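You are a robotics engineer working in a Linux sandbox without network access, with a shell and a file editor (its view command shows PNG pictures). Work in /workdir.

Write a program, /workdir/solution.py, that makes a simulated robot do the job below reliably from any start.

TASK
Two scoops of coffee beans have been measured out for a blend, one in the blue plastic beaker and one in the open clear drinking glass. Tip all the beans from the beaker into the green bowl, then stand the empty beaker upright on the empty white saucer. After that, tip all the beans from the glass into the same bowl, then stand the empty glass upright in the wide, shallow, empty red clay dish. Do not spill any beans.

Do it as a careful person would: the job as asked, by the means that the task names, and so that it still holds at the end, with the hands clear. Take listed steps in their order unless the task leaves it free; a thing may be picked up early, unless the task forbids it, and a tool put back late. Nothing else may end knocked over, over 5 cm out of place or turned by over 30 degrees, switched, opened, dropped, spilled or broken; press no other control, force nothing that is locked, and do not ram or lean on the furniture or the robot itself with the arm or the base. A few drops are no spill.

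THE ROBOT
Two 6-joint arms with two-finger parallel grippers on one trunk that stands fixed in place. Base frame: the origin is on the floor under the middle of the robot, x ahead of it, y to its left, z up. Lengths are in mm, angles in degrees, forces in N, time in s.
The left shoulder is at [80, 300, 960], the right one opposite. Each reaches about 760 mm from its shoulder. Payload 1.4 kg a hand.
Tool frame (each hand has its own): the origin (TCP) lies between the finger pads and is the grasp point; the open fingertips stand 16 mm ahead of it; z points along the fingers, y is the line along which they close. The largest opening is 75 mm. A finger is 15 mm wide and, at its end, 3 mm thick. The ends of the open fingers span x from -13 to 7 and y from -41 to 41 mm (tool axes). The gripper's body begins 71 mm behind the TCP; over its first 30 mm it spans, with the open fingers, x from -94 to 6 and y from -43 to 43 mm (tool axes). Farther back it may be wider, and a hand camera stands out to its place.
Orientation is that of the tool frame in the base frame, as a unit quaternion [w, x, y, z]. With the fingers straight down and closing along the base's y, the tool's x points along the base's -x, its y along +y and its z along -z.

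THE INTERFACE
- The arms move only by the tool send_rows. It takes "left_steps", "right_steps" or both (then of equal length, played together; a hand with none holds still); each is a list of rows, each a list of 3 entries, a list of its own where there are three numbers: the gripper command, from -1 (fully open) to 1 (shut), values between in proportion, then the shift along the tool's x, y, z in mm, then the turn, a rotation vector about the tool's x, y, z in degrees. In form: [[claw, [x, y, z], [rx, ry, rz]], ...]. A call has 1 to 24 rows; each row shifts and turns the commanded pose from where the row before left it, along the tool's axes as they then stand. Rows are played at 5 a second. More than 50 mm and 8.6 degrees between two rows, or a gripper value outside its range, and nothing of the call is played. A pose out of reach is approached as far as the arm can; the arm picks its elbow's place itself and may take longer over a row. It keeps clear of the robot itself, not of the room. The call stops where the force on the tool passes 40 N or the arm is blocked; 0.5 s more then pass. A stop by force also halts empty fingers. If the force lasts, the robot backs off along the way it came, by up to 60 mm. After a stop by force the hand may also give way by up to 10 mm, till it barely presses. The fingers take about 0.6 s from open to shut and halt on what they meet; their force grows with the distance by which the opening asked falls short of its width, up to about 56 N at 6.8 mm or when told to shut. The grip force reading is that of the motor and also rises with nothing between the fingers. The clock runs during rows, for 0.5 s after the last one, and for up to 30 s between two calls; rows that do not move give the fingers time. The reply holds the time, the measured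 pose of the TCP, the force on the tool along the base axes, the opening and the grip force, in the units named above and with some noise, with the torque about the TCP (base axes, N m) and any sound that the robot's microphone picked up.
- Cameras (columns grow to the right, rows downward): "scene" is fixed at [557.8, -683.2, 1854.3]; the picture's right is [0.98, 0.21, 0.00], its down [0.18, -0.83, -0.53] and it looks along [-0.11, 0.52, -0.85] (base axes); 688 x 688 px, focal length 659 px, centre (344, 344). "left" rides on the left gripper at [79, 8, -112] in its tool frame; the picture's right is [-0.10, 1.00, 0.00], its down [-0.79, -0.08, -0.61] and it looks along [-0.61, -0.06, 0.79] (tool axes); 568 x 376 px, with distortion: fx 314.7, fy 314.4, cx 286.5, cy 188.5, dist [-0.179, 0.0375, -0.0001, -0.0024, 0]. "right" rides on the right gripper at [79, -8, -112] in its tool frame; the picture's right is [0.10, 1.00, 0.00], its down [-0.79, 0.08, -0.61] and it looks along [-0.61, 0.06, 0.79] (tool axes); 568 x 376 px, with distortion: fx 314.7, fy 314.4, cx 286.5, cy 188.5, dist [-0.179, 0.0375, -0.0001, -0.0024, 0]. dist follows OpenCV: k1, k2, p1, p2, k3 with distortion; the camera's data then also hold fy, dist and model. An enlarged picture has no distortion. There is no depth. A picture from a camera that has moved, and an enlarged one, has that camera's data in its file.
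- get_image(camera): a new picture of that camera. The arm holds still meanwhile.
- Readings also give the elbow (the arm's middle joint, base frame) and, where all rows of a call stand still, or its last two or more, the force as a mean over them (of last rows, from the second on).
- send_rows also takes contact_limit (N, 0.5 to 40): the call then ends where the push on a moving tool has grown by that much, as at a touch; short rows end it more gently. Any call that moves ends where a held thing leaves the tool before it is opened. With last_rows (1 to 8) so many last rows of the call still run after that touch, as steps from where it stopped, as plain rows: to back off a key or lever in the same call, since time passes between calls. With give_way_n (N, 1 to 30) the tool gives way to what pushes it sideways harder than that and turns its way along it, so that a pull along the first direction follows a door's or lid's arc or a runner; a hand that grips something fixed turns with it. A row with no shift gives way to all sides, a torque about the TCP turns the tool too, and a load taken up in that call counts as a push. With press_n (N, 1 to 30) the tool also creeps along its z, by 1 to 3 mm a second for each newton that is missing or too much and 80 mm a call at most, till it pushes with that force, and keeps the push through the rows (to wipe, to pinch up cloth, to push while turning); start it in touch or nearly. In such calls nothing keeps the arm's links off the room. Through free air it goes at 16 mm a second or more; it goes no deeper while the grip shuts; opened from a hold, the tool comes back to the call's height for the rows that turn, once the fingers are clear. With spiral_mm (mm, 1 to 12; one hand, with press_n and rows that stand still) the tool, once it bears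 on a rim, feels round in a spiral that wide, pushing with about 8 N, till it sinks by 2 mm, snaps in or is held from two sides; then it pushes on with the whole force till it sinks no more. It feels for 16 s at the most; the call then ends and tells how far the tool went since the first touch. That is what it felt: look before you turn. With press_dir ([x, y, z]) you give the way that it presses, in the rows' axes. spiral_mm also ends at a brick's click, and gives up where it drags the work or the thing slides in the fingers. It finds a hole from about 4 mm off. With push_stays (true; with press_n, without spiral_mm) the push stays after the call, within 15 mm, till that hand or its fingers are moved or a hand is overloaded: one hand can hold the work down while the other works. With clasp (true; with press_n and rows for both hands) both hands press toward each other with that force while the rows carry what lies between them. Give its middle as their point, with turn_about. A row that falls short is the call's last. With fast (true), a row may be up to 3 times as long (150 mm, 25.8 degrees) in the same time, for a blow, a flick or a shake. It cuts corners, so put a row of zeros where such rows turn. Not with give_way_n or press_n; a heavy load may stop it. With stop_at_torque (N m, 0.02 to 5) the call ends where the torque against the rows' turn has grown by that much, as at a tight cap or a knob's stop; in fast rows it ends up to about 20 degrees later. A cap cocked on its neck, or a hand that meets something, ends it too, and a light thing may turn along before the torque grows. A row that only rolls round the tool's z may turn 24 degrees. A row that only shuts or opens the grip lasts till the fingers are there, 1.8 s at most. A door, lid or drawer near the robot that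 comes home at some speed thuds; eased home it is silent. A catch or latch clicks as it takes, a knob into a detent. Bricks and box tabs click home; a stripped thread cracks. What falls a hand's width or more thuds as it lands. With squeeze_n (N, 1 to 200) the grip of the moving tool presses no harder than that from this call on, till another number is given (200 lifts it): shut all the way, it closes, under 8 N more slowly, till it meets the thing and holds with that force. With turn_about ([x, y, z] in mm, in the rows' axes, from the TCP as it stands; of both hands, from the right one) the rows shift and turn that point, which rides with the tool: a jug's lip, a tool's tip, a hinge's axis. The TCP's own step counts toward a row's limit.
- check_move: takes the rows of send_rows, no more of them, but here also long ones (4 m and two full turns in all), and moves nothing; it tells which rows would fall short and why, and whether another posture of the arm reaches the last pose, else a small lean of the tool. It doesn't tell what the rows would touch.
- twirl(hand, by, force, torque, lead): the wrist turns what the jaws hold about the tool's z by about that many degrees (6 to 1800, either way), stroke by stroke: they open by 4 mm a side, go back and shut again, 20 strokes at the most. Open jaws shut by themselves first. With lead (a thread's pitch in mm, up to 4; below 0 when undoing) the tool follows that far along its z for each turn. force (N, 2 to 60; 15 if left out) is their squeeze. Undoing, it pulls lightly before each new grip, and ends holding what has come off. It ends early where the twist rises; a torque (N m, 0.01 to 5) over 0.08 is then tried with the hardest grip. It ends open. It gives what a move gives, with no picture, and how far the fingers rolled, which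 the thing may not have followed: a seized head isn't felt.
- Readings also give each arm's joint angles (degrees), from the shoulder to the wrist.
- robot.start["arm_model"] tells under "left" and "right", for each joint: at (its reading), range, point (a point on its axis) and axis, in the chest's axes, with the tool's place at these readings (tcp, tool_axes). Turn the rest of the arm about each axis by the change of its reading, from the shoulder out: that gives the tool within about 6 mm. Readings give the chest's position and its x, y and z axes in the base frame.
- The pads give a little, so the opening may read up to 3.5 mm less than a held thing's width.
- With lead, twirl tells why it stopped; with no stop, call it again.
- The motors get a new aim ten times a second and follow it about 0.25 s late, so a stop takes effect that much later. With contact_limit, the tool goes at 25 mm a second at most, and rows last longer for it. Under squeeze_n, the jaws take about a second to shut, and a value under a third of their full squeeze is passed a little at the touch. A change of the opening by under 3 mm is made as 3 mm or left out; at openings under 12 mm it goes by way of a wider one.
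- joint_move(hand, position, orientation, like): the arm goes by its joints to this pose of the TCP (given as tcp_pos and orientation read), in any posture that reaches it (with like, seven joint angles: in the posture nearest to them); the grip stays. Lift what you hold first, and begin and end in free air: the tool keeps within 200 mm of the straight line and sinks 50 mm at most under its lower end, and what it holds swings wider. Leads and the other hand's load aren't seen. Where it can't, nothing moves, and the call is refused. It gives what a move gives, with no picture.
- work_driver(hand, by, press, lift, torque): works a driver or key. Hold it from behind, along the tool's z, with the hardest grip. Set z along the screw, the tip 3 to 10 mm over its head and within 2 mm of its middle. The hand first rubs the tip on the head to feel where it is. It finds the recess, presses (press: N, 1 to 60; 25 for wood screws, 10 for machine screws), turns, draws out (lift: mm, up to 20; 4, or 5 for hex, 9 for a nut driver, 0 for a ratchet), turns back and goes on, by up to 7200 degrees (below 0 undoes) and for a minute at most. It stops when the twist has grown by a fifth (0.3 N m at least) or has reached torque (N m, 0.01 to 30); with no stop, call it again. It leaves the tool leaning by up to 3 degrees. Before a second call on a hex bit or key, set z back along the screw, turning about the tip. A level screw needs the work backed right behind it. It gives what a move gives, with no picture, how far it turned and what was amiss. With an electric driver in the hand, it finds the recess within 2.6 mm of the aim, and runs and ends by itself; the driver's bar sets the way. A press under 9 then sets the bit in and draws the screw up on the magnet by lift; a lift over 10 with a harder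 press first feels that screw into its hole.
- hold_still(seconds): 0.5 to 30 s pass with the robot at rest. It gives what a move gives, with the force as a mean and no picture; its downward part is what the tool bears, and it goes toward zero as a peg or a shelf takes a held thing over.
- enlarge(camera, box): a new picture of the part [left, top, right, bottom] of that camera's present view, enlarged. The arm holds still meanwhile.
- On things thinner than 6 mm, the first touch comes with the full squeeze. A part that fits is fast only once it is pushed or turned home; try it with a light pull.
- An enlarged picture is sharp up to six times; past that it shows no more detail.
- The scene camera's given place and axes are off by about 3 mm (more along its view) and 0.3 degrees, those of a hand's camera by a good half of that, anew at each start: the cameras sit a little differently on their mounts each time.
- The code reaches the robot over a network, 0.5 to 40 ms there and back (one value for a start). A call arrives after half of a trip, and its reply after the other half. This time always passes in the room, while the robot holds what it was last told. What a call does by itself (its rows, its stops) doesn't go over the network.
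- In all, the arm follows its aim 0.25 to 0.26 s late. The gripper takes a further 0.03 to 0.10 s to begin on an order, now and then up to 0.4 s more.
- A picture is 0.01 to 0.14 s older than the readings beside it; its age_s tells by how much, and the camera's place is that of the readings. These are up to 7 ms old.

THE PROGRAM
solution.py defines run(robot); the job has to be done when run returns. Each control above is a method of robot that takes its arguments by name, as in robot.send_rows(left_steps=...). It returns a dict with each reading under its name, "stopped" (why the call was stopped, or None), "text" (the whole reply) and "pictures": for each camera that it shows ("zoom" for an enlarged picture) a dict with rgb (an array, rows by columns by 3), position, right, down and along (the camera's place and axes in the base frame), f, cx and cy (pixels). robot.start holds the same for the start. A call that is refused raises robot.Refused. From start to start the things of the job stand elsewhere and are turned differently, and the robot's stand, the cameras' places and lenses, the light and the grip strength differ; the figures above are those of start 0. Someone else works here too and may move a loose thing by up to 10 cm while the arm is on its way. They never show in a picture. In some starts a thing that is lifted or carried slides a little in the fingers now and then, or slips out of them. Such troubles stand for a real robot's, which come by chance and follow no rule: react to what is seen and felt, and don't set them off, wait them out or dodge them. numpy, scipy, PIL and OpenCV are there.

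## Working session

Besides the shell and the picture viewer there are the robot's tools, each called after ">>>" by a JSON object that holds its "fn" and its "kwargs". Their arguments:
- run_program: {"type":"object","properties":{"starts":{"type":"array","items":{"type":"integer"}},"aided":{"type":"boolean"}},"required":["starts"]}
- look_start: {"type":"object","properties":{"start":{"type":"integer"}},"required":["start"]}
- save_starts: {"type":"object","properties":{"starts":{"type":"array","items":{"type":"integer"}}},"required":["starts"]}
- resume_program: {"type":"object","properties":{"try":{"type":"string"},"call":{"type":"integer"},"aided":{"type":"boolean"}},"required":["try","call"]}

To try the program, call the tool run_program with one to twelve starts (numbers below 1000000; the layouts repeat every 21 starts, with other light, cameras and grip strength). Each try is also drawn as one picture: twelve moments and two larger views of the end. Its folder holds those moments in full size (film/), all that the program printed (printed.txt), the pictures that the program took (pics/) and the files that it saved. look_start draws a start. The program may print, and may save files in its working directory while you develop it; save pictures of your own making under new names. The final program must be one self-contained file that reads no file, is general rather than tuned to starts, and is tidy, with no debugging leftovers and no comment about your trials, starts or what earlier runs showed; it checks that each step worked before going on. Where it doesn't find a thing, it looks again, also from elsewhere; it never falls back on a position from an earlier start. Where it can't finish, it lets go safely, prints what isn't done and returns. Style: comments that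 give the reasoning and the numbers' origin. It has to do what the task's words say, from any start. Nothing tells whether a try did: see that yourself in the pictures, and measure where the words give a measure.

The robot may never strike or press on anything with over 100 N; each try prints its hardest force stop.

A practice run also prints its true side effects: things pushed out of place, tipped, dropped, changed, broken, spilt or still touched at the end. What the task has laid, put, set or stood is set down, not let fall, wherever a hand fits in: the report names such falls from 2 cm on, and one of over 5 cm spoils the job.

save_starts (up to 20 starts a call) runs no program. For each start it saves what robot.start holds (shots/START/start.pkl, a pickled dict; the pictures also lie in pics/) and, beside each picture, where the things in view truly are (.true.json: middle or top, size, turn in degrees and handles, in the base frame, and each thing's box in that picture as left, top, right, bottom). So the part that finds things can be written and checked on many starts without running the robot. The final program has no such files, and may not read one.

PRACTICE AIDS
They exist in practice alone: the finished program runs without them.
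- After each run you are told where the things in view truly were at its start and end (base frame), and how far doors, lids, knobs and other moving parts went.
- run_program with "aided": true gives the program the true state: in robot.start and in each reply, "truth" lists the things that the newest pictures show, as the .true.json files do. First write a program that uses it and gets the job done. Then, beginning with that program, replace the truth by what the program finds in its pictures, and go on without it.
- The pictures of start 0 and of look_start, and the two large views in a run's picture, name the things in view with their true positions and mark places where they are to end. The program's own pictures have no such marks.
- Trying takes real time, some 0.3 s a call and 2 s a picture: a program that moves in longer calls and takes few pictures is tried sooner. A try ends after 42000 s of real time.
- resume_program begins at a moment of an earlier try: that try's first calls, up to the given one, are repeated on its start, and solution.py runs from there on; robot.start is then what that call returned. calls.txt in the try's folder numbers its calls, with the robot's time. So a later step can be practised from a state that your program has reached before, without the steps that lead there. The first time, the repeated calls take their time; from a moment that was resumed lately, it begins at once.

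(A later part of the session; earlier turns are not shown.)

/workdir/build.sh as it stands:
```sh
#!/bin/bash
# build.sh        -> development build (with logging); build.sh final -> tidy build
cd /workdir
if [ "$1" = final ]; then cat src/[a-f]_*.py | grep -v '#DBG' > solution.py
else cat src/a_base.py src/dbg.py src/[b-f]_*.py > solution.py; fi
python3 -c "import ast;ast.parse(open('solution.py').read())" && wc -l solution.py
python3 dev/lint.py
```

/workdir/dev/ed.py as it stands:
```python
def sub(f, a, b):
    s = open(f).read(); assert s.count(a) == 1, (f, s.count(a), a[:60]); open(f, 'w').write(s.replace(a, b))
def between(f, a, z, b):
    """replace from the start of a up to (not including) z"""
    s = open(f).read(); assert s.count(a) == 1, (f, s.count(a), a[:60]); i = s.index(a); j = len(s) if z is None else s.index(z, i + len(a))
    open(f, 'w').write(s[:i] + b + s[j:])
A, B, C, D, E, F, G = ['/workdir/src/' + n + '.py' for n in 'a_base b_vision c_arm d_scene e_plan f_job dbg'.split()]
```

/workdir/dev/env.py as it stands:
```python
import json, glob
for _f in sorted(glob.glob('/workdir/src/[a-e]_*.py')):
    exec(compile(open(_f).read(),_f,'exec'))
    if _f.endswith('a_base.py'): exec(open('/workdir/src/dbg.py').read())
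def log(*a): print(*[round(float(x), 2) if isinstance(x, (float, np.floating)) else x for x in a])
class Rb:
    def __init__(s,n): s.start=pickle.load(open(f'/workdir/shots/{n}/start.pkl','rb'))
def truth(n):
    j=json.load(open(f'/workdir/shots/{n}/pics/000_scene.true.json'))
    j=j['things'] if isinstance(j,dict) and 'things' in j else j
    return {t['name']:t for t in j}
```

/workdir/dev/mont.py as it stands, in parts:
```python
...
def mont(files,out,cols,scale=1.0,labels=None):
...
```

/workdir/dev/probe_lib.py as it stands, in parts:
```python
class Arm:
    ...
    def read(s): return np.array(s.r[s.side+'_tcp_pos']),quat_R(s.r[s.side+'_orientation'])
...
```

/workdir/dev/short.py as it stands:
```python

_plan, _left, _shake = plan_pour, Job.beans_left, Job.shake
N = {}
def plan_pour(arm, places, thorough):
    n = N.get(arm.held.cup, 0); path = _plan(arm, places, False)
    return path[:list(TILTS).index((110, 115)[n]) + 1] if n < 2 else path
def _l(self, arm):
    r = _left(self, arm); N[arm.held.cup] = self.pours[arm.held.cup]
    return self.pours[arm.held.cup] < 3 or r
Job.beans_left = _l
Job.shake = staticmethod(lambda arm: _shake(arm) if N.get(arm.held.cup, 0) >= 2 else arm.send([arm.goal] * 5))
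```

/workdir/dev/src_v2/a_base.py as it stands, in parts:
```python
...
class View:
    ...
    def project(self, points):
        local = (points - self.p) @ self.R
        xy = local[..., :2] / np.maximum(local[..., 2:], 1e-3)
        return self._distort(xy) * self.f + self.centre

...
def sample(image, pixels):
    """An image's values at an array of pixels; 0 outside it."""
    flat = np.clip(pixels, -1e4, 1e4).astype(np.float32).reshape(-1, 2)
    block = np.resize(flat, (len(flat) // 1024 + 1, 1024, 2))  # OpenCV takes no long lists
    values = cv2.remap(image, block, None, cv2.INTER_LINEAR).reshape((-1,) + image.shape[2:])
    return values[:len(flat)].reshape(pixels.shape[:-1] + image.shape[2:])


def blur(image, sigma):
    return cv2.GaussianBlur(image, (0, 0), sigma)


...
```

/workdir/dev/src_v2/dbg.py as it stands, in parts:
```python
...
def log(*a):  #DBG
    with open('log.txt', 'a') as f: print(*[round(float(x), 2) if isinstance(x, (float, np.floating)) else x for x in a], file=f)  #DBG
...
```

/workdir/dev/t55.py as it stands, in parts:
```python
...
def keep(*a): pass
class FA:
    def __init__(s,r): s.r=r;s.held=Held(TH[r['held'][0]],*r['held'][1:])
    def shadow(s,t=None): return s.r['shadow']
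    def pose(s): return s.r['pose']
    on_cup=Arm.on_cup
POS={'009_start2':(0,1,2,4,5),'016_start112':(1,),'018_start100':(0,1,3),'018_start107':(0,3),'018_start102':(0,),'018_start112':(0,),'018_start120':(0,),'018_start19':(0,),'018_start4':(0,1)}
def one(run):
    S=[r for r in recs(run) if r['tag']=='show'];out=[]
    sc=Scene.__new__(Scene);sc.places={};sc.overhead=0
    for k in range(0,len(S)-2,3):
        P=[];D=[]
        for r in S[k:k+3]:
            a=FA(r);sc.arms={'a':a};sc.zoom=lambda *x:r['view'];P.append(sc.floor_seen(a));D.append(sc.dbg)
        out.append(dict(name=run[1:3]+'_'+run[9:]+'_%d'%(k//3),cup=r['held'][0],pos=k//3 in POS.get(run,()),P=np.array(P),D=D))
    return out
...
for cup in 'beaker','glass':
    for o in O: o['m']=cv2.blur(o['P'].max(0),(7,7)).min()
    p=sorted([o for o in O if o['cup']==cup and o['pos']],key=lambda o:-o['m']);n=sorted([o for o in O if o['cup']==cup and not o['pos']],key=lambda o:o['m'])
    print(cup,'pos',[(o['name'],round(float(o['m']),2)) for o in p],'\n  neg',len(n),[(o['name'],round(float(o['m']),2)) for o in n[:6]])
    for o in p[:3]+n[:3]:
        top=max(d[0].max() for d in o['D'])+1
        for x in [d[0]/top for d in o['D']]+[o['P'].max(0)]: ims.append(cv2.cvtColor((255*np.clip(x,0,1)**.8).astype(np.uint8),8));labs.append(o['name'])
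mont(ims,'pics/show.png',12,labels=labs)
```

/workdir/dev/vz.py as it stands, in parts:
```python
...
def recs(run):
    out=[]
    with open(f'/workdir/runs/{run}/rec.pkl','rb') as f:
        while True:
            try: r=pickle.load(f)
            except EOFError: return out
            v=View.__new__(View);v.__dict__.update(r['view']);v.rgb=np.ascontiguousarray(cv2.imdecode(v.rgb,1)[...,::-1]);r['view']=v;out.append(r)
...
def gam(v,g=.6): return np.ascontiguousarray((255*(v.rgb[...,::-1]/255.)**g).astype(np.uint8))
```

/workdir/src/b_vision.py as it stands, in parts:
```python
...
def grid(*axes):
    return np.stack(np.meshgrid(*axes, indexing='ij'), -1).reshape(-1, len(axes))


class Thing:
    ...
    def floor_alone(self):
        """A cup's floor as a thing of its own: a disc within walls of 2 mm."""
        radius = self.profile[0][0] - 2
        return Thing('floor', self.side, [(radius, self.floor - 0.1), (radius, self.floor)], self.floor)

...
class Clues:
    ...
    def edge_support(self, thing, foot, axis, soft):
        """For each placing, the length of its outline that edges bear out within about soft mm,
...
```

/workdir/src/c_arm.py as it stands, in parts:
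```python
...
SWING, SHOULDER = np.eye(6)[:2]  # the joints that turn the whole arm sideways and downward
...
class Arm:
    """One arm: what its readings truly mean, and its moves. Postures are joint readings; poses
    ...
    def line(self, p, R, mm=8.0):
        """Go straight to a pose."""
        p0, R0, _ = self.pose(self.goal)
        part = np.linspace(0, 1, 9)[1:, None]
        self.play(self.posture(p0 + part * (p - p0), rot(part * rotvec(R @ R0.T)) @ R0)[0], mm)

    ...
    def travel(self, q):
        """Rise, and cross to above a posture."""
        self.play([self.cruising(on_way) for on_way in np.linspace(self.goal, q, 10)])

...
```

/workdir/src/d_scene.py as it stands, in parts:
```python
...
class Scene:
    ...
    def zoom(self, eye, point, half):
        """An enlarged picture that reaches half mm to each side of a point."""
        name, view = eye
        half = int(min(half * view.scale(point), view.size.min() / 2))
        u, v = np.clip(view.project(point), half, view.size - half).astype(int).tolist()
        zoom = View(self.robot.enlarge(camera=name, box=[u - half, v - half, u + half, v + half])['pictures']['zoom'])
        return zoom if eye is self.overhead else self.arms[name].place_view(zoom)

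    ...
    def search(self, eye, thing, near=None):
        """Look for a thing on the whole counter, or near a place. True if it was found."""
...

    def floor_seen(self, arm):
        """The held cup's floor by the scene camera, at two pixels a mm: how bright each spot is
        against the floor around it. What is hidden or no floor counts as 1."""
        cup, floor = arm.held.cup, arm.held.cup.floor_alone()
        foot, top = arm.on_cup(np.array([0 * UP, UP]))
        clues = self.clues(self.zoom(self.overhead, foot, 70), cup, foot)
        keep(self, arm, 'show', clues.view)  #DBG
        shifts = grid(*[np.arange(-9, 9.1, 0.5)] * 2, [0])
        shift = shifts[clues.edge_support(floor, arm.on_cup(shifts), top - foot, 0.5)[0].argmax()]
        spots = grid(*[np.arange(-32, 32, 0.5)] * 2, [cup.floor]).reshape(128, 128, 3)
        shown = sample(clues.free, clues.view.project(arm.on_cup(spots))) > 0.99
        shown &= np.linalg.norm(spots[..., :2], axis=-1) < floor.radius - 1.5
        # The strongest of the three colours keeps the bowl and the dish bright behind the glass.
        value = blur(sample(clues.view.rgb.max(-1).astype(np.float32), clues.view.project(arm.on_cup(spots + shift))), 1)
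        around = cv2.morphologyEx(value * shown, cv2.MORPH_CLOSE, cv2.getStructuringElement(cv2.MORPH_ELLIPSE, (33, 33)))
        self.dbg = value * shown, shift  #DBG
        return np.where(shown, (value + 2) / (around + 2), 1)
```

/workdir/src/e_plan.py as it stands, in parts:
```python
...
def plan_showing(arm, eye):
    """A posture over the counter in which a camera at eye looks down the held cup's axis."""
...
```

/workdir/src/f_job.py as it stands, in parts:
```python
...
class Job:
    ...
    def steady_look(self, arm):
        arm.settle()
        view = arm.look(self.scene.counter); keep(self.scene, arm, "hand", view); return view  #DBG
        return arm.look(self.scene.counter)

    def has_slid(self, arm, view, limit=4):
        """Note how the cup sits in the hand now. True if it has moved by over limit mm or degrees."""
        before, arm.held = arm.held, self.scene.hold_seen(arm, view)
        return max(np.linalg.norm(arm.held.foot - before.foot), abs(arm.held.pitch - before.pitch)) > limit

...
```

View /workdir/pics/show.png

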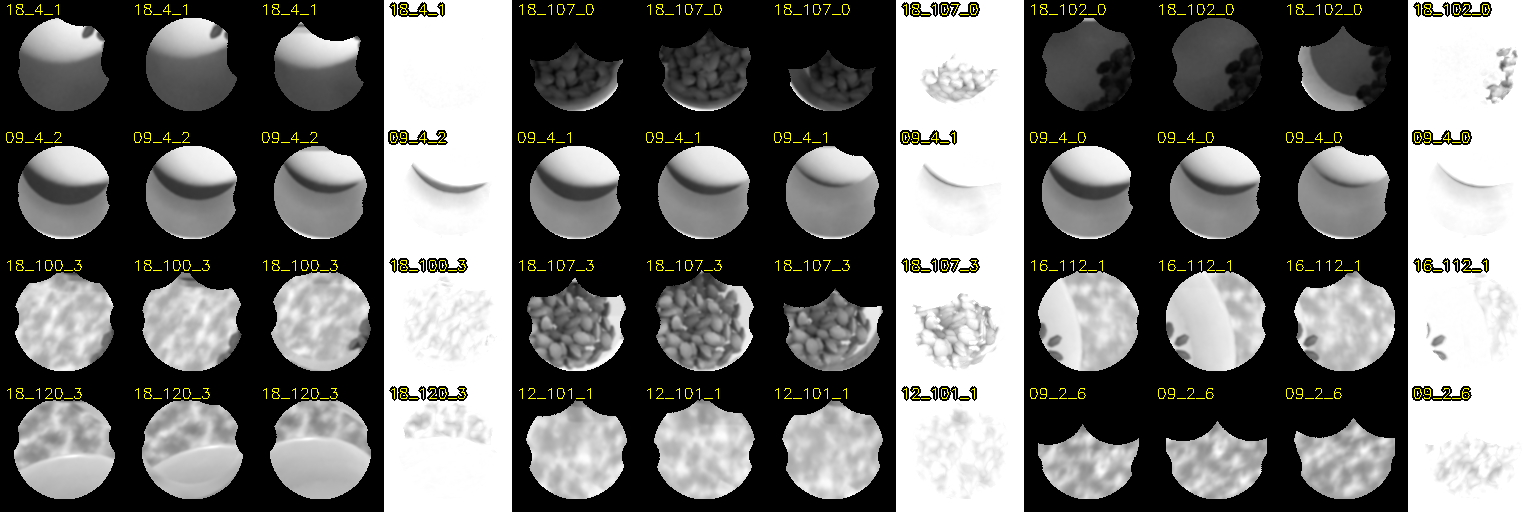

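```bash
cd /workdir && python3 - <<'EOF'
exec(open('/workdir/dev/ed.py').read())
between(D,"    def floor_seen",None,'''    def darkest_on_floor(self, arm):
        """How bright the darkest spot on the held cup's floor is against the floor around it, as the
        scene camera sees it."""
        cup, floor = arm.held.cup, arm.held.cup.floor_alone()
        p, R, _ = arm.pose()
        foot, axes = p + R @ arm.held.foot, arm.held.axes @ R.T
        clues = self.clues(self.zoom(self.overhead, foot, 70), cup, foot)
        keep(self, arm, 'show', clues.view)  #DBG
        feet = foot + grid(*[np.arange(-9, 9.1, 0.5)] * 2, [0]) @ axes
        seen_foot = feet[clues.edge_support(floor, feet, axes[2], 0.5)[0].argmax()]
        spots = grid(*[np.arange(-32, 32, 0.5)] * 2, [cup.floor]).reshape(128, 128, 3)
        # The gripper's upper edge reaches over the cup and hides the near side of the floor.
        edge = p + R @ [-96, 0, -46]
        shown = (foot + spots @ axes - edge) @ np.cross(R[:, 1], clues.view.p - edge) > 0
        shown &= np.linalg.norm(spots[..., :2], axis=-1) < floor.radius - 1.5
        # The strongest of the three colours keeps the bowl and the dish bright behind the glass.
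        value = sample(clues.view.rgb.max(-1), clues.view.project(seen_foot + spots @ axes))
        # A chequer of black and white leaves the median to the spots that are shown.
        chequer = np.indices(shown.shape).sum(0) % 2 * 255
        around = cv2.medianBlur(np.where(shown, value, chequer).astype(np.uint8), 61)  # 30 mm: several beans
        self.dbg = value * shown, np.where(shown, (value + 2.0) / (around + 2.0), 1)  #DBG
        return cv2.blur(np.where(shown, (value + 2.0) / (around + 2.0), 1), (5, 5)).min()
''')
s=open('dev/t55.py').read()
s=s.replace('floor_seen','darkest_on_floor').replace("cv2.blur(o['P'].max(0),(7,7)).min()","np.median(o['P'])").replace("[o['P'].max(0)]","[o['D'][0][1]]").replace("    on_cup=Arm.on_cup\n","").replace("round(float(o['m']),2)","*(o['P']*100).astype(int).tolist()")
open('dev/t55.py','w').write(s)
EOF
OMP_NUM_THREADS=1 python3 dev/t55.py
```

```text
beaker pos [('18_4_1', 47, 31, 85), ('09_2_1', 34, 36, 35), ('09_2_0', 34, 32, 32), ('18_107_0', 29, 29, 48), ('09_2_2', 18, 16, 17), ('18_100_1', 18, 17, 15), ('18_100_0', 18, 16, 15), ('18_102_0', 21, 15, 11), ('18_4_0', 14, 15, 18), ('18_112_0', 14, 11, 19), ('18_120_0', 13, 12, 11), ('18_19_0', 8, 7, 9)] 
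  neg 63 [('12_107_0', 30, 32, 30), ('09_4_0', 31, 30, 54), ('09_4_1', 31, 31, 48), ('09_4_2', 33, 32, 31), ('18_107_1', 33, 27, 58), ('15_107_0', 59, 31, 67)]
glass pos [('18_100_3', 44, 39, 25), ('16_112_1', 35, 37, 40), ('18_107_3', 33, 33, 30), ('09_2_5', 27, 26, 27), ('09_2_4', 25, 24, 25)] 
  neg 66 [('16_113_1', 58, 83, 59), ('14_105_1', 62, 82, 63), ('16_122_1', 53, 64, 66), ('18_120_3', 64, 62, 64), ('16_116_1', 95, 65, 64), ('16_120_1', 63, 66, 66)]
```

View /workdir/pics/show.png

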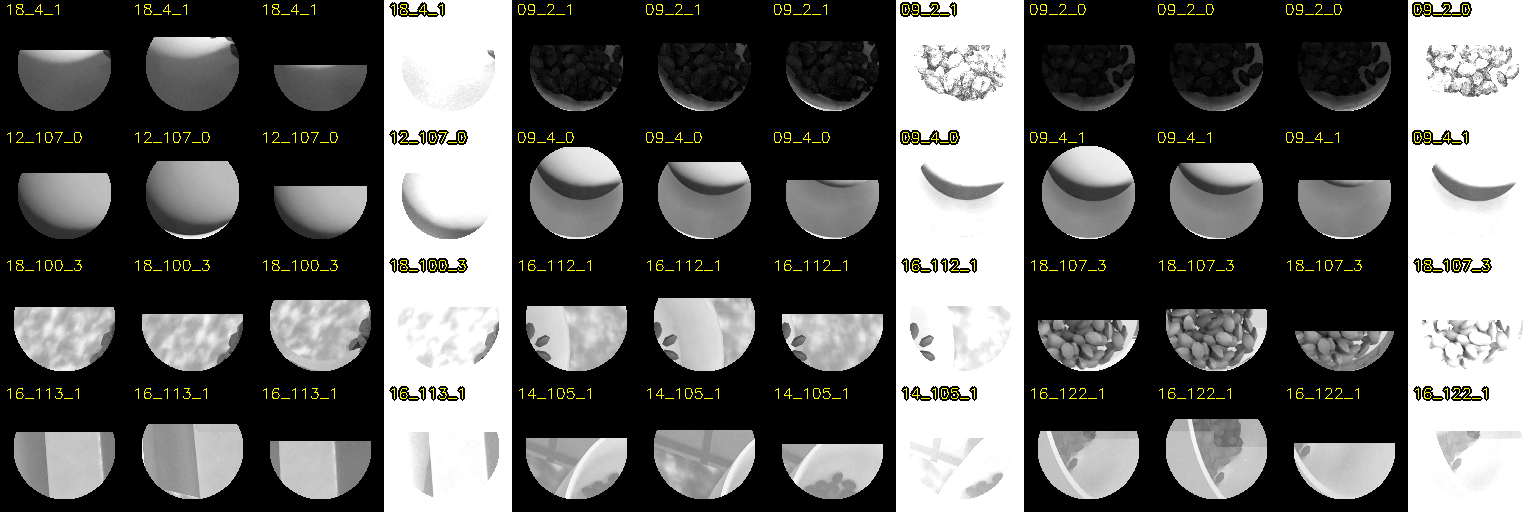

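```bash
cd /workdir && python3 - <<'EOF'
exec(open('dev/env.py').read());exec(open('dev/vz.py').read())
ims=[]
for run in '018_start4','016_start112','016_start119','012_start107':
    S=[r for r in recs(run) if r['tag']=='show']
    for r in S[3:5]+S[-1:]:
        p,R,_=r['pose'];v=r['view'];im=gam(v,.7)
        for e,c in ((-96,-46),(0,0,255)),((-96,-56),(0,255,0)),((-96,-66),(255,0,0)):
            a,b=v.project(p+np.array([[e[0],-50,e[1]],[e[0],50,e[1]]])@R.T).astype(int).tolist();cv2.line(im,a,b,c,2)
        ims.append(cv2.resize(im,(250,250),interpolation=cv2.INTER_AREA))
mont(ims,'pics/show.png',6)
EOF
```

```text
(no output)
```

View /workdir/pics/show.png

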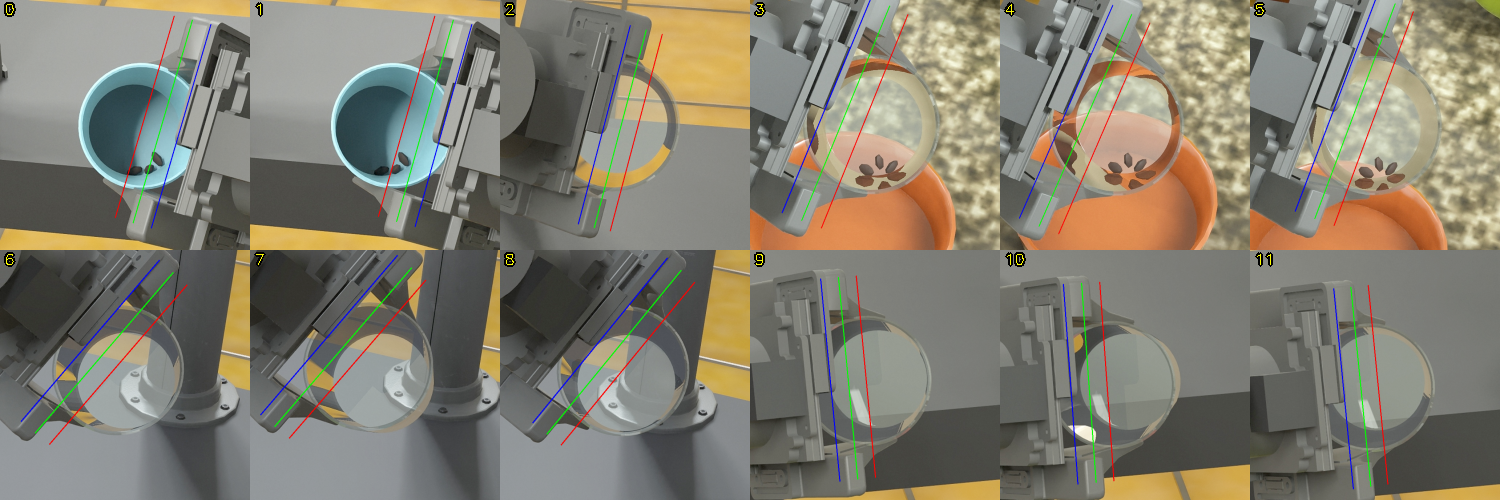

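```bash
cd /workdir && python3 - <<'EOF'
exec(open('/workdir/dev/ed.py').read())
between(D,"        # The gripper's upper edge reaches",None,'''        rgb = sample(clues.view.rgb, clues.view.project(seen_foot + spots @ axes))
        # The gripper's upper edge, here with 4 mm to spare, hides the near side of the floor.
        edge = p + R @ [-96, 0, -56]
        shown = (foot + spots @ axes - edge) @ np.cross(R[:, 1], clues.view.p - edge) > 0
        shown &= np.linalg.norm(spots[..., :2], axis=-1) < floor.radius - 0.5
        # The strongest of the three colours keeps the bowl and the dish bright behind the glass, and
        # a chequer of black and white leaves the median to the spots that are shown.
        value, chequer = rgb.max(-1), np.indices(shown.shape).sum(0) % 2 * 255
        around = cv2.medianBlur(np.where(shown, value, chequer).astype(np.uint8), 61)  # 30 mm: several beans
        shown &= blur(rgb @ [-1.0, 0, 1], 2) < 8  # the beaker's own shade is clearly blue, unlike a bean
        self.dbg = value * shown, np.where(shown, (value + 2.0) / (around + 2.0), 1)  #DBG
        return cv2.blur(np.where(shown, (value + 2.0) / (around + 2.0), 1), (5, 5)).min()
''')
between(F,'''        """Show the scene camera the inside''',"    def set_down",'''        """Show the scene camera the inside of the cup, against three slightly different backdrops."""
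        q = plan_showing(arm, self.scene.overhead[1].p)
        arm.travel(q)
        self.has_slid(arm, self.steady_look(arm))
        darkest = [self.scene.darkest_on_floor(arm)]
        for swing in -2, 2:
            arm.travel(q + swing * SWING)
            darkest.append(self.scene.darkest_on_floor(arm))
        log('EMPTY?', arm.held.cup.name, *darkest)  #DBG
        return np.median(darkest) < 0.5  # beans give up to 0.4, a bare floor 0.58 or more

''')
between(D,"        # How blue the granite","        self.places = {}","")
between(C,"    def on_cup","    def _camera","")
EOF
./build.sh; OMP_NUM_THREADS=1 python3 dev/t55.py
```

```text
1293 solution.py
unknown attrs set() | unused ['time', 'REC'] []
beaker pos [('18_4_1', 41, 43, 70), ('09_2_1', 34, 36, 34), ('09_2_0', 30, 32, 30), ('18_107_0', 21, 30, 21), ('18_100_1', 18, 17, 15), ('09_2_2', 17, 16, 16), ('18_100_0', 16, 16, 15), ('18_4_0', 14, 15, 18), ('18_102_0', 13, 13, 11), ('18_120_0', 13, 12, 10), ('18_112_0', 12, 9, 14), ('18_19_0', 8, 7, 9)] 
  neg 63 [('12_100_0', 69, 65, 73), ('14_100_0', 78, 74, 83), ('18_19_1', 79, 81, 85), ('18_100_2', 81, 78, 100), ('18_114_0', 82, 81, 86), ('18_114_2', 83, 82, 86)]
glass pos [('16_112_1', 33, 35, 39), ('18_107_3', 32, 32, 32), ('18_100_3', 32, 31, 24), ('09_2_4', 23, 23, 25), ('09_2_5', 21, 18, 22)] 
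  neg 66 [('16_113_1', 51, 68, 59), ('12_102_1', 62, 81, 61), ('16_116_1', 64, 62, 58), ('16_122_1', 58, 64, 65), ('14_105_1', 62, 76, 64), ('18_120_5', 61, 67, 64)]
```

View /workdir/pics/show.png

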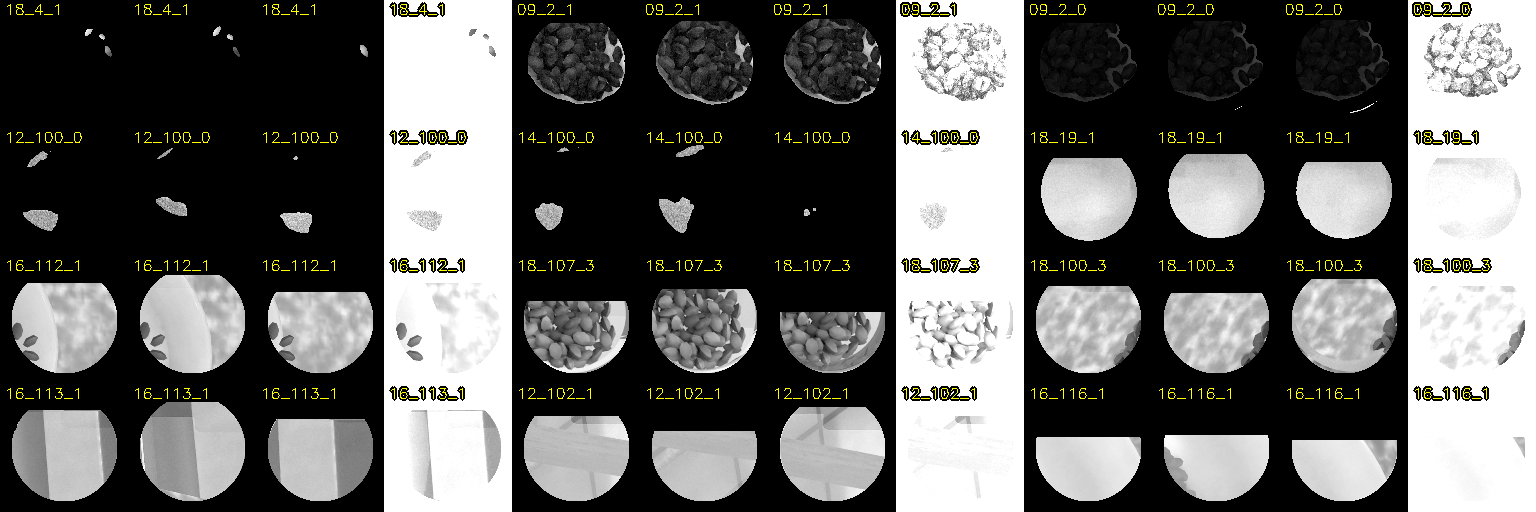

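```bash
cd /workdir && python3 - <<'EOF'
exec(open('/workdir/dev/ed.py').read())
sub(D,"blur(rgb @ [-1.0, 0, 1], 2) < 8","blur(rgb @ [-1.0, 0, 1], 1.5) < 11")
sub(F,"beans give up to 0.4, a bare floor 0.58 or more","beans give up to 0.4, a bare floor 0.6 or more")
EOF
OMP_NUM_THREADS=1 python3 dev/t55.py | cut -c1-150; ./build.sh; cat dev/short.py >> solution.py
```

```text
beaker pos [('18_4_1', 38, 28, 62), ('09_2_1', 34, 36, 34), ('09_2_0', 30, 32, 30), ('18_107_0', 21, 30, 21), ('18_100_1', 18, 17, 15), ('09_2_2', 17,
  neg 63 [('12_100_0', 69, 65, 72), ('14_100_0', 74, 73, 81), ('18_100_2', 78, 77, 81), ('11_43_0', 79, 81, 73), ('11_50_0', 80, 84, 41), ('18_19_1', 
glass pos [('16_112_1', 33, 35, 39), ('18_107_3', 32, 32, 32), ('18_100_3', 32, 31, 24), ('09_2_4', 23, 23, 25), ('09_2_5', 21, 18, 22)] 
  neg 66 [('16_113_1', 51, 68, 59), ('12_102_1', 62, 81, 61), ('16_116_1', 64, 62, 58), ('16_122_1', 58, 64, 65), ('14_105_1', 62, 76, 64), ('18_120_5
1293 solution.py
unknown attrs set() | unused ['time', 'REC'] []
```

>>> {"fn": "run_program", "kwargs": {"starts": [100,4,19,102,107], "aided": true}}

```text
start 100: the program ran to its end; ended at 613 s after 621 calls; force stops 0; side effects: none; picture: runs/020_start100/film.png
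truly, at the start (base frame, mm): tooth mug middle [513.0, 161.0, 945.0], turned 168.0 degrees; green bowl middle [633.0, 22.0, 938.0], turned -179.0 degrees; saucer middle [568.0, 293.0, 908.0], turned 80.0 degrees; juice glass middle [619.0, -124.0, 945.0], turned 67.0 degrees; clay dish middle [529.0, -273.0, 918.0], turned 65.0 degrees; cutlery top drawer middle [602.0, 350.0, 760.0], slid to 0.0 (shut 0.0, open 270.0); linen top drawer middle [601.0, -260.0, 738.0], slid to 0.0 (shut 0.0, open 270.0); cutlery second drawer middle [602.0, 350.0, 597.0], slid to 0.0 (shut 0.0, open 270.0); sauce bowl middle [770.0, 310.0, 930.0], turned 90.0 degrees; tomato middle [800.0, 180.0, 928.0], turned 88.0 degrees; tomato middle [802.0, 121.0, 926.0], turned 93.0 degrees
truly, at the end (base frame, mm): tooth mug middle [571.0, 292.0, 950.0], turned -180.0 degrees; green bowl middle [633.0, 22.0, 938.0], turned -179.0 degrees; saucer middle [568.0, 293.0, 908.0], turned 80.0 degrees; juice glass middle [535.0, -273.0, 949.0], turned 30.0 degrees; clay dish middle [529.0, -273.0, 918.0], turned 65.0 degrees
truly, parts that move: cutlery top drawer slides from 0 (shut) to 270 (open) mm: 0 at the start, 0 to 0 on the way, 0 at the end; linen top drawer slides from 0 (shut) to 270 (open) mm: 0 at the start, 0 to 0 on the way, 0 at the end; cutlery second drawer slides from 0 (shut) to 270 (open) mm: 0 at the start, 0 to 0 on the way, 0 at the end
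Looking again: the glass has slid too far and needs a new grip.
Looking again: the glass has slid too far and needs a new grip.
Looking again: the glass has been moved.
Done: the beans are in the bowl, and both cups stand in their places.

start 4: the program ran to its end; ended at 491 s after 477 calls; force stops 0; side effects: none; picture: runs/020_start4/film.png
truly, at the start (base frame, mm): tooth mug middle [502.0, 78.0, 945.0], turned -12.0 degrees; green bowl middle [634.0, 25.0, 938.0], turned 94.0 degrees; saucer middle [591.0, 349.0, 908.0], turned -144.0 degrees; juice glass middle [545.0, -120.0, 945.0], turned -20.0 degrees; clay dish middle [622.0, -271.0, 918.0], turned -30.0 degrees; cutlery top drawer middle [602.0, 350.0, 760.0], slid to 0.0 (shut 0.0, open 270.0); linen top drawer middle [601.0, -260.0, 738.0], slid to 0.0 (shut 0.0, open 270.0); cutlery second drawer middle [602.0, 350.0, 597.0], slid to 0.0 (shut 0.0, open 270.0); sauce bowl middle [770.0, 310.0, 930.0], turned 90.0 degrees; small clay dish middle [760.0, 470.0, 920.0], turned 90.0 degrees; orange half middle [790.0, -440.0, 930.0], turned 90.0 degrees; tomato middle [800.0, 180.0, 928.0], turned 88.0 degrees; linen middle drawer middle [597.0, -260.0, 512.0], slid to -0.0 (shut 0.0, open 270.0); tomato middle [802.0, 121.0, 926.0], turned 93.0 degrees
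truly, at the end (base frame, mm): tooth mug middle [596.0, 350.0, 950.0], turned 30.0 degrees; green bowl middle [634.0, 25.0, 938.0], turned 94.0 degrees; saucer middle [591.0, 349.0, 908.0], turned -143.0 degrees; juice glass middle [622.0, -271.0, 949.0], turned -48.0 degrees; clay dish middle [622.0, -271.0, 918.0], turned -30.0 degrees
truly, parts that move: cutlery top drawer slides from 0 (shut) to 270 (open) mm: 0 at the start, 0 to 0 on the way, 0 at the end; linen top drawer slides from 0 (shut) to 270 (open) mm: 0 at the start, 0 to 0 on the way, 0 at the end; cutlery second drawer slides from 0 (shut) to 270 (open) mm: 0 at the start, 0 to 0 on the way, 0 at the end; linen middle drawer slides from 0 (shut) to 270 (open) mm: -0 at the start, -0 to -0 on the way, -0 at the end; spray bottle trigger turns from 0 (shut) to 20 (open) degrees: -0 at the start, -0 to -0 on the way, -0 at the end; oven temperature dial turns from 0 (shut) to 260 (open) degrees: 0 at the start, 0 to 0 on the way, 0 at the end
Done: the beans are in the bowl, and both cups stand in their places.

start 19: the program ran to its end; ended at 433 s after 456 calls; force stops 0; side effects: none; picture: runs/020_start19/film.png
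truly, at the start (base frame, mm): tooth mug middle [520.0, 75.0, 945.0], turned -12.0 degrees; green bowl middle [647.0, -65.0, 938.0], turned 83.0 degrees; saucer middle [596.0, 334.0, 908.0], turned -37.0 degrees; juice glass middle [511.0, -174.0, 945.0], turned -77.0 degrees; clay dish middle [639.0, -341.0, 918.0], turned -76.0 degrees; cutlery top drawer middle [602.0, 350.0, 760.0], slid to 0.0 (shut 0.0, open 270.0); linen top drawer middle [601.0, -260.0, 738.0], slid to 0.0 (shut 0.0, open 270.0); cutlery second drawer middle [602.0, 350.0, 597.0], slid to 0.0 (shut 0.0, open 270.0); sauce bowl middle [770.0, 310.0, 930.0], turned 90.0 degrees; small clay dish middle [760.0, 470.0, 920.0], turned 90.0 degrees; orange half middle [790.0, -440.0, 930.0], turned 90.0 degrees; tomato middle [800.0, 180.0, 928.0], turned 88.0 degrees; linen middle drawer middle [597.0, -260.0, 512.0], slid to -0.0 (shut 0.0, open 270.0); tomato middle [802.0, 121.0, 926.0], turned 93.0 degrees
truly, at the end (base frame, mm): tooth mug middle [594.0, 335.0, 950.0], turned 29.0 degrees; green bowl middle [647.0, -65.0, 938.0], turned 83.0 degrees; saucer middle [596.0, 334.0, 908.0], turned -37.0 degrees; juice glass middle [639.0, -341.0, 949.0], turned -106.0 degrees; clay dish middle [639.0, -341.0, 918.0], turned -76.0 degrees
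truly, parts that move: cutlery top drawer slides from 0 (shut) to 270 (open) mm: 0 at the start, 0 to 0 on the way, 0 at the end; linen top drawer slides from 0 (shut) to 270 (open) mm: 0 at the start, 0 to 0 on the way, 0 at the end; cutlery second drawer slides from 0 (shut) to 270 (open) mm: 0 at the start, 0 to 0 on the way, 0 at the end; linen middle drawer slides from 0 (shut) to 270 (open) mm: -0 at the start, -0 to -0 on the way, -0 at the end; oven temperature dial turns from 0 (shut) to 260 (open) degrees: 0 at the start, 0 to 0 on the way, 0 at the end
Done: the beans are in the bowl, and both cups stand in their places.

start 102: the program ran to its end; ended at 441 s after 448 calls; force stops 0; side effects: none; picture: runs/020_start102/film.png
truly, at the start (base frame, mm): tooth mug middle [571.0, 204.0, 945.0], turned -59.0 degrees; green bowl middle [648.0, 8.0, 938.0], turned 48.0 degrees; saucer middle [690.0, 200.0, 908.0], turned 90.0 degrees; juice glass middle [538.0, -166.0, 945.0], turned 129.0 degrees; clay dish middle [618.0, -310.0, 918.0], turned -89.0 degrees; cutlery top drawer middle [652.0, 300.0, 760.0], slid to 0.0 (shut 0.0, open 270.0); linen top drawer middle [651.0, -310.0, 738.0], slid to 0.0 (shut 0.0, open 270.0); cutlery second drawer middle [652.0, 300.0, 597.0], slid to 0.0 (shut 0.0, open 270.0); sauce bowl middle [820.0, 260.0, 930.0], turned 90.0 degrees; linen middle drawer middle [647.0, -310.0, 512.0], slid to -0.0 (shut 0.0, open 270.0)
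truly, at the end (base frame, mm): tooth mug middle [690.0, 198.0, 950.0], turned -58.0 degrees; green bowl middle [648.0, 8.0, 938.0], turned 48.0 degrees; saucer middle [690.0, 200.0, 908.0], turned 90.0 degrees; juice glass middle [619.0, -309.0, 949.0], turned 111.0 degrees; clay dish middle [618.0, -310.0, 918.0], turned -89.0 degrees
truly, parts that move: cutlery top drawer slides from 0 (shut) to 270 (open) mm: 0 at the start, 0 to 0 on the way, 0 at the end; linen top drawer slides from 0 (shut) to 270 (open) mm: 0 at the start, 0 to 0 on the way, 0 at the end; cutlery second drawer slides from 0 (shut) to 270 (open) mm: 0 at the start, 0 to 0 on the way, 0 at the end; linen middle drawer slides from 0 (shut) to 270 (open) mm: -0 at the start, -0 to -0 on the way, -0 at the end
Done: the beans are in the bowl, and both cups stand in their places.

start 107: the program ran to its end; ended at 483 s after 474 calls; force stops 0; side effects: none; picture: runs/020_start107/film.png
truly, at the start (base frame, mm): tooth mug middle [623.0, 114.0, 945.0], turned -89.0 degrees; green bowl middle [560.0, -12.0, 938.0], turned -176.0 degrees; saucer middle [566.0, 339.0, 908.0], turned -173.0 degrees; juice glass middle [493.0, -197.0, 945.0], turned -66.0 degrees; clay dish middle [581.0, -356.0, 918.0], turned -129.0 degrees; cutlery top drawer middle [602.0, 350.0, 760.0], slid to 0.0 (shut 0.0, open 270.0); linen top drawer middle [601.0, -260.0, 738.0], slid to 0.0 (shut 0.0, open 270.0); cutlery second drawer middle [602.0, 350.0, 597.0], slid to 0.0 (shut 0.0, open 270.0); sauce bowl middle [770.0, 310.0, 930.0], turned 90.0 degrees; orange half middle [790.0, -440.0, 930.0], turned 90.0 degrees; tomato middle [800.0, 180.0, 928.0], turned 88.0 degrees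; linen middle drawer middle [597.0, -260.0, 512.0], slid to -0.0 (shut 0.0, open 270.0); tomato middle [802.0, 121.0, 926.0], turned 93.0 degrees
truly, at the end (base frame, mm): tooth mug middle [573.0, 336.0, 950.0], turned -48.0 degrees; green bowl middle [560.0, -12.0, 938.0], turned -176.0 degrees; saucer middle [566.0, 339.0, 908.0], turned -173.0 degrees; juice glass middle [581.0, -355.0, 949.0], turned -83.0 degrees; clay dish middle [581.0, -356.0, 918.0], turned -129.0 degrees; oven temperature dial middle [203.0, 707.0, 795.0], turned to 0.0 degrees (shut 0.0, open 260.0); croquette middle [28.0, 788.0, 916.0], turned 91.0 degrees; plate of croquettes middle [30.0, 790.0, 908.0], turned 90.0 degrees; croquette middle [-7.0, 790.0, 914.0], turned 94.0 degrees
truly, parts that move: cutlery top drawer slides from 0 (shut) to 270 (open) mm: 0 at the start, 0 to 0 on the way, 0 at the end; linen top drawer slides from 0 (shut) to 270 (open) mm: 0 at the start, 0 to 0 on the way, 0 at the end; cutlery second drawer slides from 0 (shut) to 270 (open) mm: 0 at the start, 0 to 0 on the way, 0 at the end; linen middle drawer slides from 0 (shut) to 270 (open) mm: -0 at the start, -0 to -0 on the way, -0 at the end; oven temperature dial turns from 0 (shut) to 260 (open) degrees: 0 at the start, 0 to 0 on the way, 0 at the end; spray bottle trigger turns from 0 (shut) to 20 (open) degrees: -0 at the start, -0 to -0 on the way, -0 at the end
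Done: the beans are in the bowl, and both cups stand in their places.
```

```bash
cd /workdir && ./build.sh; for r in runs/020_*; do echo $r $(grep EMPTY $r/log.txt | awk '{print substr($2,1,1)":"$3"/"$4"/"$5}'); done; n=$(grep -n 'SETBACK the glass has been moved' runs/020_start100/log.txt | cut -d: -f1); sed -n "$((n-9)),$((n+2))p" runs/020_start100/log.txt | tr -s ' ' | cut -c1-90; python3 - <<'EOF'
import re,glob
for f in sorted(glob.glob('runs/020_*/log.txt')):
    L=open(f).read().split('\n');o=[]
    for i,l in enumerate(L):
        if l.startswith('STATE shaken') and ' n 23 ' in L[i-1]:
            z=[re.search(r'at \[([^]]*)\]',x).group(1).split()[2] for x in L[i-5:i] if ' at [' in x];o.append(z[-3:])
    print(f[5:18],o)
EOF
cat dev/spill2.py; python3 dev/spill2.py 020_start100 020_start4 020_start19 020_start102 020_start107
```

```text
1293 solution.py
unknown attrs set() | unused ['time', 'REC'] []
runs/020_start100 b:0.2/0.22/0.18 b:0.22/0.23/0.21 b:0.82/0.79/0.82 g:0.72/0.77/0.75 g:0.84/0.84/0.82 g:0.87/0.83/0.86
runs/020_start102 b:0.15/0.12/0.15 b:0.83/0.86/0.87 b:0.82/0.84/0.87 g:0.62/0.89/0.62 g:0.89/0.83/0.61 g:0.87/0.88/0.61
runs/020_start107 b:0.18/0.18/0.2 b:1.0/1.0/1.0 b:1.0/1.0/1.0 g:0.39/0.41/0.4 g:0.89/0.9/0.9 g:0.33/0.56/0.93
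runs/020_start19 b:0.3/0.13/0.16 b:0.72/0.73/0.78 b:0.86/0.85/0.86 g:0.65/0.89/0.81 g:0.66/0.89/0.9 g:0.69/0.88/0.76
runs/020_start4 b:0.15/0.15/0.15 b:1.0/1.0/1.0 b:1.0/1.0/1.0 g:0.9/0.96/0.87 g:0.98/0.97/0.99 g:0.98/0.97/0.82
 r t 544.8 n 5 at [ 548.4 -151.1 1096.9] miss [-2.4 0.3 0.5] [ 0.1 -0.4 0.1 0.5 0.1 0.3] q
 r t 546.8 n 7 at [ 557.5 -148.1 1037.7] miss [-1.6 1.3 0.3] [ 0.2 -0.3 0.2 0. 0.1 0.3] q 
 check bowl 8.33 [0. 0. 0.] edge 1.0 511.16 old 1.0
 check saucer 6.61 [-1. -1. 0.] edge 1.0 343.54 old 1.0
 check dish 7.56 [-0.5 0.5 0. ] edge 0.82 366.99 old 1.0
 check beaker 3.56 [ 0.5 -2. 0. ] edge 0.78 346.38 old 1.0
 check glass 3.78 [-0.5 1. 0. ] edge 0.79 372.8 old 1.0
 r t 548.9 n 5 at [ 561.4 -147.2 1009.2] miss [-0.1 1.8 1.5] [ 0.2 -0.1 0. -0.3 0.1 0.3] q
 check glass 3.78 [-3. 6. 0.] edge 0.15 361.79 old 0.43
SETBACK the glass has been moved
 r t 550.1 n 3 at [ 561.2 -147.2 1008.8] miss [-0.2 -0.1 -0.4] [0. 0. 0. 0.1 0. 0. ] q [ 1
 r t 555.5 n 24 at [ 339.7 -475.2 1060.3] miss [ 0.4 -1.6 2.1] [-0.2 -0. -0.1 -0.3 0.1 -0.
020_start100/ [['1080.4', '1088.6', '1104.1'], ['1137.', '1140.6', '1148.2']]
020_start102/ [['1085.8', '1092.3', '1093.7'], ['1078.9', '1095.3', '1097.4']]
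020_start107/ [['1085.7', '1094.2', '1100.5'], ['1090.2', '1096.2', '1110.6']]
020_start19/l [['1126.6', '1138.2', '1144.8'], ['1088.3', '1093.8', '1105.']]
020_start4/lo [['1090.', '1099.9', '1106.2'], ['1086.8', '1094.', '1107.8']]
# compares the counter at the start and the end: new dark bean-sized blobs outside the moved things
exec(open('dev/env.py').read());exec(open('dev/vz.py').read())
ims=[];labs=[]
for run in sys.argv[1:]:
    RR=recs(run);E_=[r for r in RR if r['tag']=='end tile']
    if not E_: print(run,'no end');continue
    Z=[loadv(f) for f in sorted(glob.glob(f'runs/{run}/pics/*zoom.png'))[:4]];found=[]
    for z,r in zip(Z,E_):
        v=r['view'];a=blur(grey(z.rgb),1.2);b=blur(grey(v.rgb),1.2);ratio=(b+6)/(a+6)
        rel=ratio/cv2.medianBlur((np.clip(ratio,0,2)*120).astype(np.uint8),31).astype(np.float32).clip(1)*120
        m=((rel<0.62)&(b<0.6*np.median(b))).astype(np.uint8)
        for n,f in r['places'].items():
            if n in('beaker','glass'): cv2.fillConvexPoly(m,cv2.convexHull(v.project(f+rings(*[(x+3,h) for x,h in TH[n].profile])).astype(np.int32)),0)
            if n=='bowl': cv2.fillConvexPoly(m,cv2.convexHull(v.project(f+rings((72,75))).astype(np.int32)),0)
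        for n in('beaker','glass'):
            f=next(q['places'][n] for q in RR if n in q['places']);cv2.fillConvexPoly(m,cv2.convexHull(v.project(f+rings(*[(x+3,h) for x,h in TH[n].profile])).astype(np.int32)),0) if n=='beaker' else 0
        m=cv2.morphologyEx(m,cv2.MORPH_OPEN,np.ones((3,3),np.uint8))
        n,_,st,c=cv2.connectedComponentsWithStats(m)
        for s,px in zip(st[1:],c[1:]):
            P=v.on_counter(px);A=s[4]/v.scale(P)**2
            if 10<A<400 and np.linalg.norm(P-r['places']['bowl'])<450 and not any(np.linalg.norm(P-q)<25 for q in found):
                found.append(P)
                if len(found)<=6:
                    cut=lambda w:cv2.resize(cv2.getRectSubPix(gam(w,.8),(70,35),tuple(px)),(200,100),interpolation=cv2.INTER_CUBIC)
                    ims.append(np.vstack([cut(z),cut(v)]));labs.append(f'{run[9:]} {P[0]:.0f},{P[1]:.0f}')
    print(run,len(found),'candidates')
    last={}
    for r in RR:
        if r['tag']=='show': last[r['held'][0]]=r
    for r in list(last.values())+[r for r in RR if r['tag'] in('end bowl',)]:
        ims.append(cv2.resize(gam(r['view'],.7),(200,200),interpolation=cv2.INTER_AREA));labs.append(run[9:]+' '+r['tag'])
mont(ims,'pics/spill.png',10,labels=labs)
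020_start100 2 candidates
020_start4 0 candidates
020_start19 2 candidates
020_start102 0 candidates
020_start107 0 candidates
```

View /workdir/pics/spill.png

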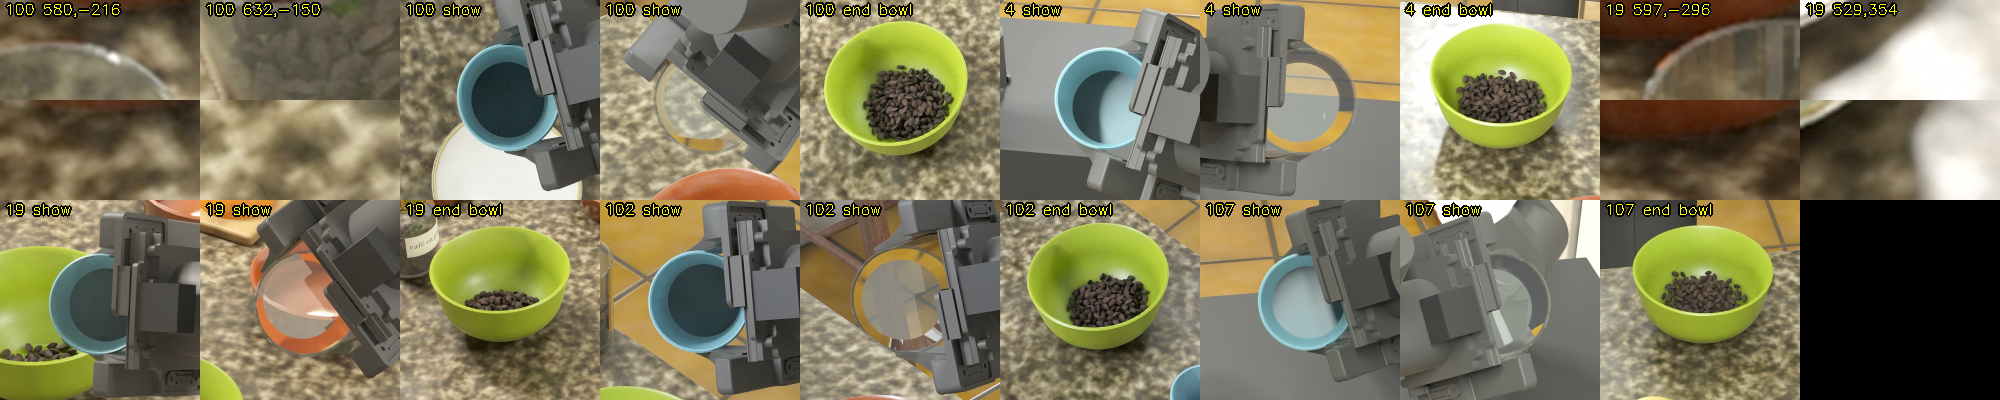

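```bash
cd /workdir && grep -h ' pour' runs/020_start19/log.txt runs/020_start100/log.txt | cut -c1-150; ./build.sh final; awk 'length>120{print FILENAME": "FNR": "length}' solution.py; grep -n -i -e 'dbg' -e 'log(' -e 'keep(' -e 'state(' solution.py; python3 - <<'EOF'
import re
s=open('/workdir/solution.py').read()
print([s[:m.start()].count('\n') for m in re.finditer(r'\n{4,}',s)])
print([l for l in s.split('\n') if len(l)>120])
print([ (s[:m.start()].count('\n'), m.group(0).count('\n')) for m in re.finditer(r'\n+# ------',s)])
EOF
```

```text
  pour 135.75 to 115 step 14.0 turn 30,45,55,40,40 spout 80,65,55,55,55 pull 20,10,10,20,20 rise 70,25,40,50,50 slack 9,7,6,4,4
  pour 134.31 to 115 step 14.0 turn 30,45,55,40,40 spout 80,65,55,55,55 pull 20,10,10,20,20 rise 70,23,39,49,49 slack 9,7,6,4,4
  pour 142.74 to 135 step 18.0 turn 30,60,65,70,85 spout 85,65,70,80,80 pull 20,20,0,0,20 rise 72,28,50,62,96 slack 7,8,4,6,6
  pour 73.63 to 125 step 14.0 turn 35,55,60,50,30 spout 65,50,45,45,50 pull 0,10,0,10,20 rise 64,19,37,48,61 slack 8,7,7,6,4
  pour 70.19 to 125 step 14.0 turn 40,55,60,50,30 spout 60,50,45,45,50 pull 10,10,0,10,20 rise 60,19,35,46,60 slack 7,7,7,7,4
  pour 72.09 to 125 step 14.0 turn 35,55,60,50,30 spout 60,50,45,45,50 pull 10,10,0,10,20 rise 59,18,38,48,61 slack 8,7,7,6,4
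  pour 56.35 to 130 step 13.0 turn -35,-55,-70,-60,-35 spout -60,-50,-40,-40,-45 pull 0,0,0,0,20 rise 59,17,31,41,59 slack 8,7,6,5,3
  pour 66.57 to 130 step 13.0 turn -40,-60,-70,-50,-45 spout -70,-50,-40,-45,-40 pull 0,0,0,0,20 rise 71,19,34,48,59 slack 8,7,6,6,1
  pour 51.1 to 130 step 14.0 turn -40,-55,-70,-60,-25 spout -60,-50,-40,-40,-50 pull 0,0,0,0,20 rise 62,17,29,39,60 slack 6,7,6,6,4
  pour 66.65 to 130 step 12.0 turn -35,-50,-55,-50,-45 spout -65,-50,-45,-45,-40 pull 0,10,0,0,20 rise 64,19,37,47,57 slack 8,8,6,6,1
  pour 78.6 to 125 step 12.0 turn 35,50,55,45,35 spout 65,55,50,50,50 pull 10,10,0,0,20 rise 59,18,37,48,57 slack 8,9,8,5,1
  pour 100.4 to 120 step 14.0 turn 30,50,55,50,35 spout 75,55,50,45,50 pull 0,10,0,20,20 rise 69,24,40,46,53 slack 7,6,7,6,4
  pour 115.76 to 135 step 22.0 turn 45,75,80,85,95 spout 85,65,70,75,75 pull 20,10,0,0,0 rise 74,34,49,54,93 slack 6,10,4,6,8
  pour 116.95 to 135 step 21.0 turn 45,75,80,85,95 spout 90,65,70,75,75 pull 20,10,0,0,0 rise 74,36,50,56,100 slack 6,11,5,7,8
  pour 114.03 to 135 step 21.0 turn 45,75,80,85,95 spout 85,65,70,75,75 pull 20,10,0,0,0 rise 74,34,48,55,92 slack 7,10,4,6,7
1237 solution.py
unknown attrs set() | unused [] []
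solution.py: 913: 126
solution.py: 956: 122
[211]
['    turn, inward, reach, askew = grid(np.arange(-60, 61, 10), np.arange(0, 61, 15), np.arange(300, 581, 40), [0, 6, 12, 25]).T', '        return arm.posture(np.multiply(p, [1.0, sign, 1]), hand_axes(sign * azimuth, pitch) @ rot([0, 0, sign * roll]))[0]']
[(26, 3), (74, 3), (211, 4), (341, 2), (635, 3), (812, 3), (925, 3)]
```

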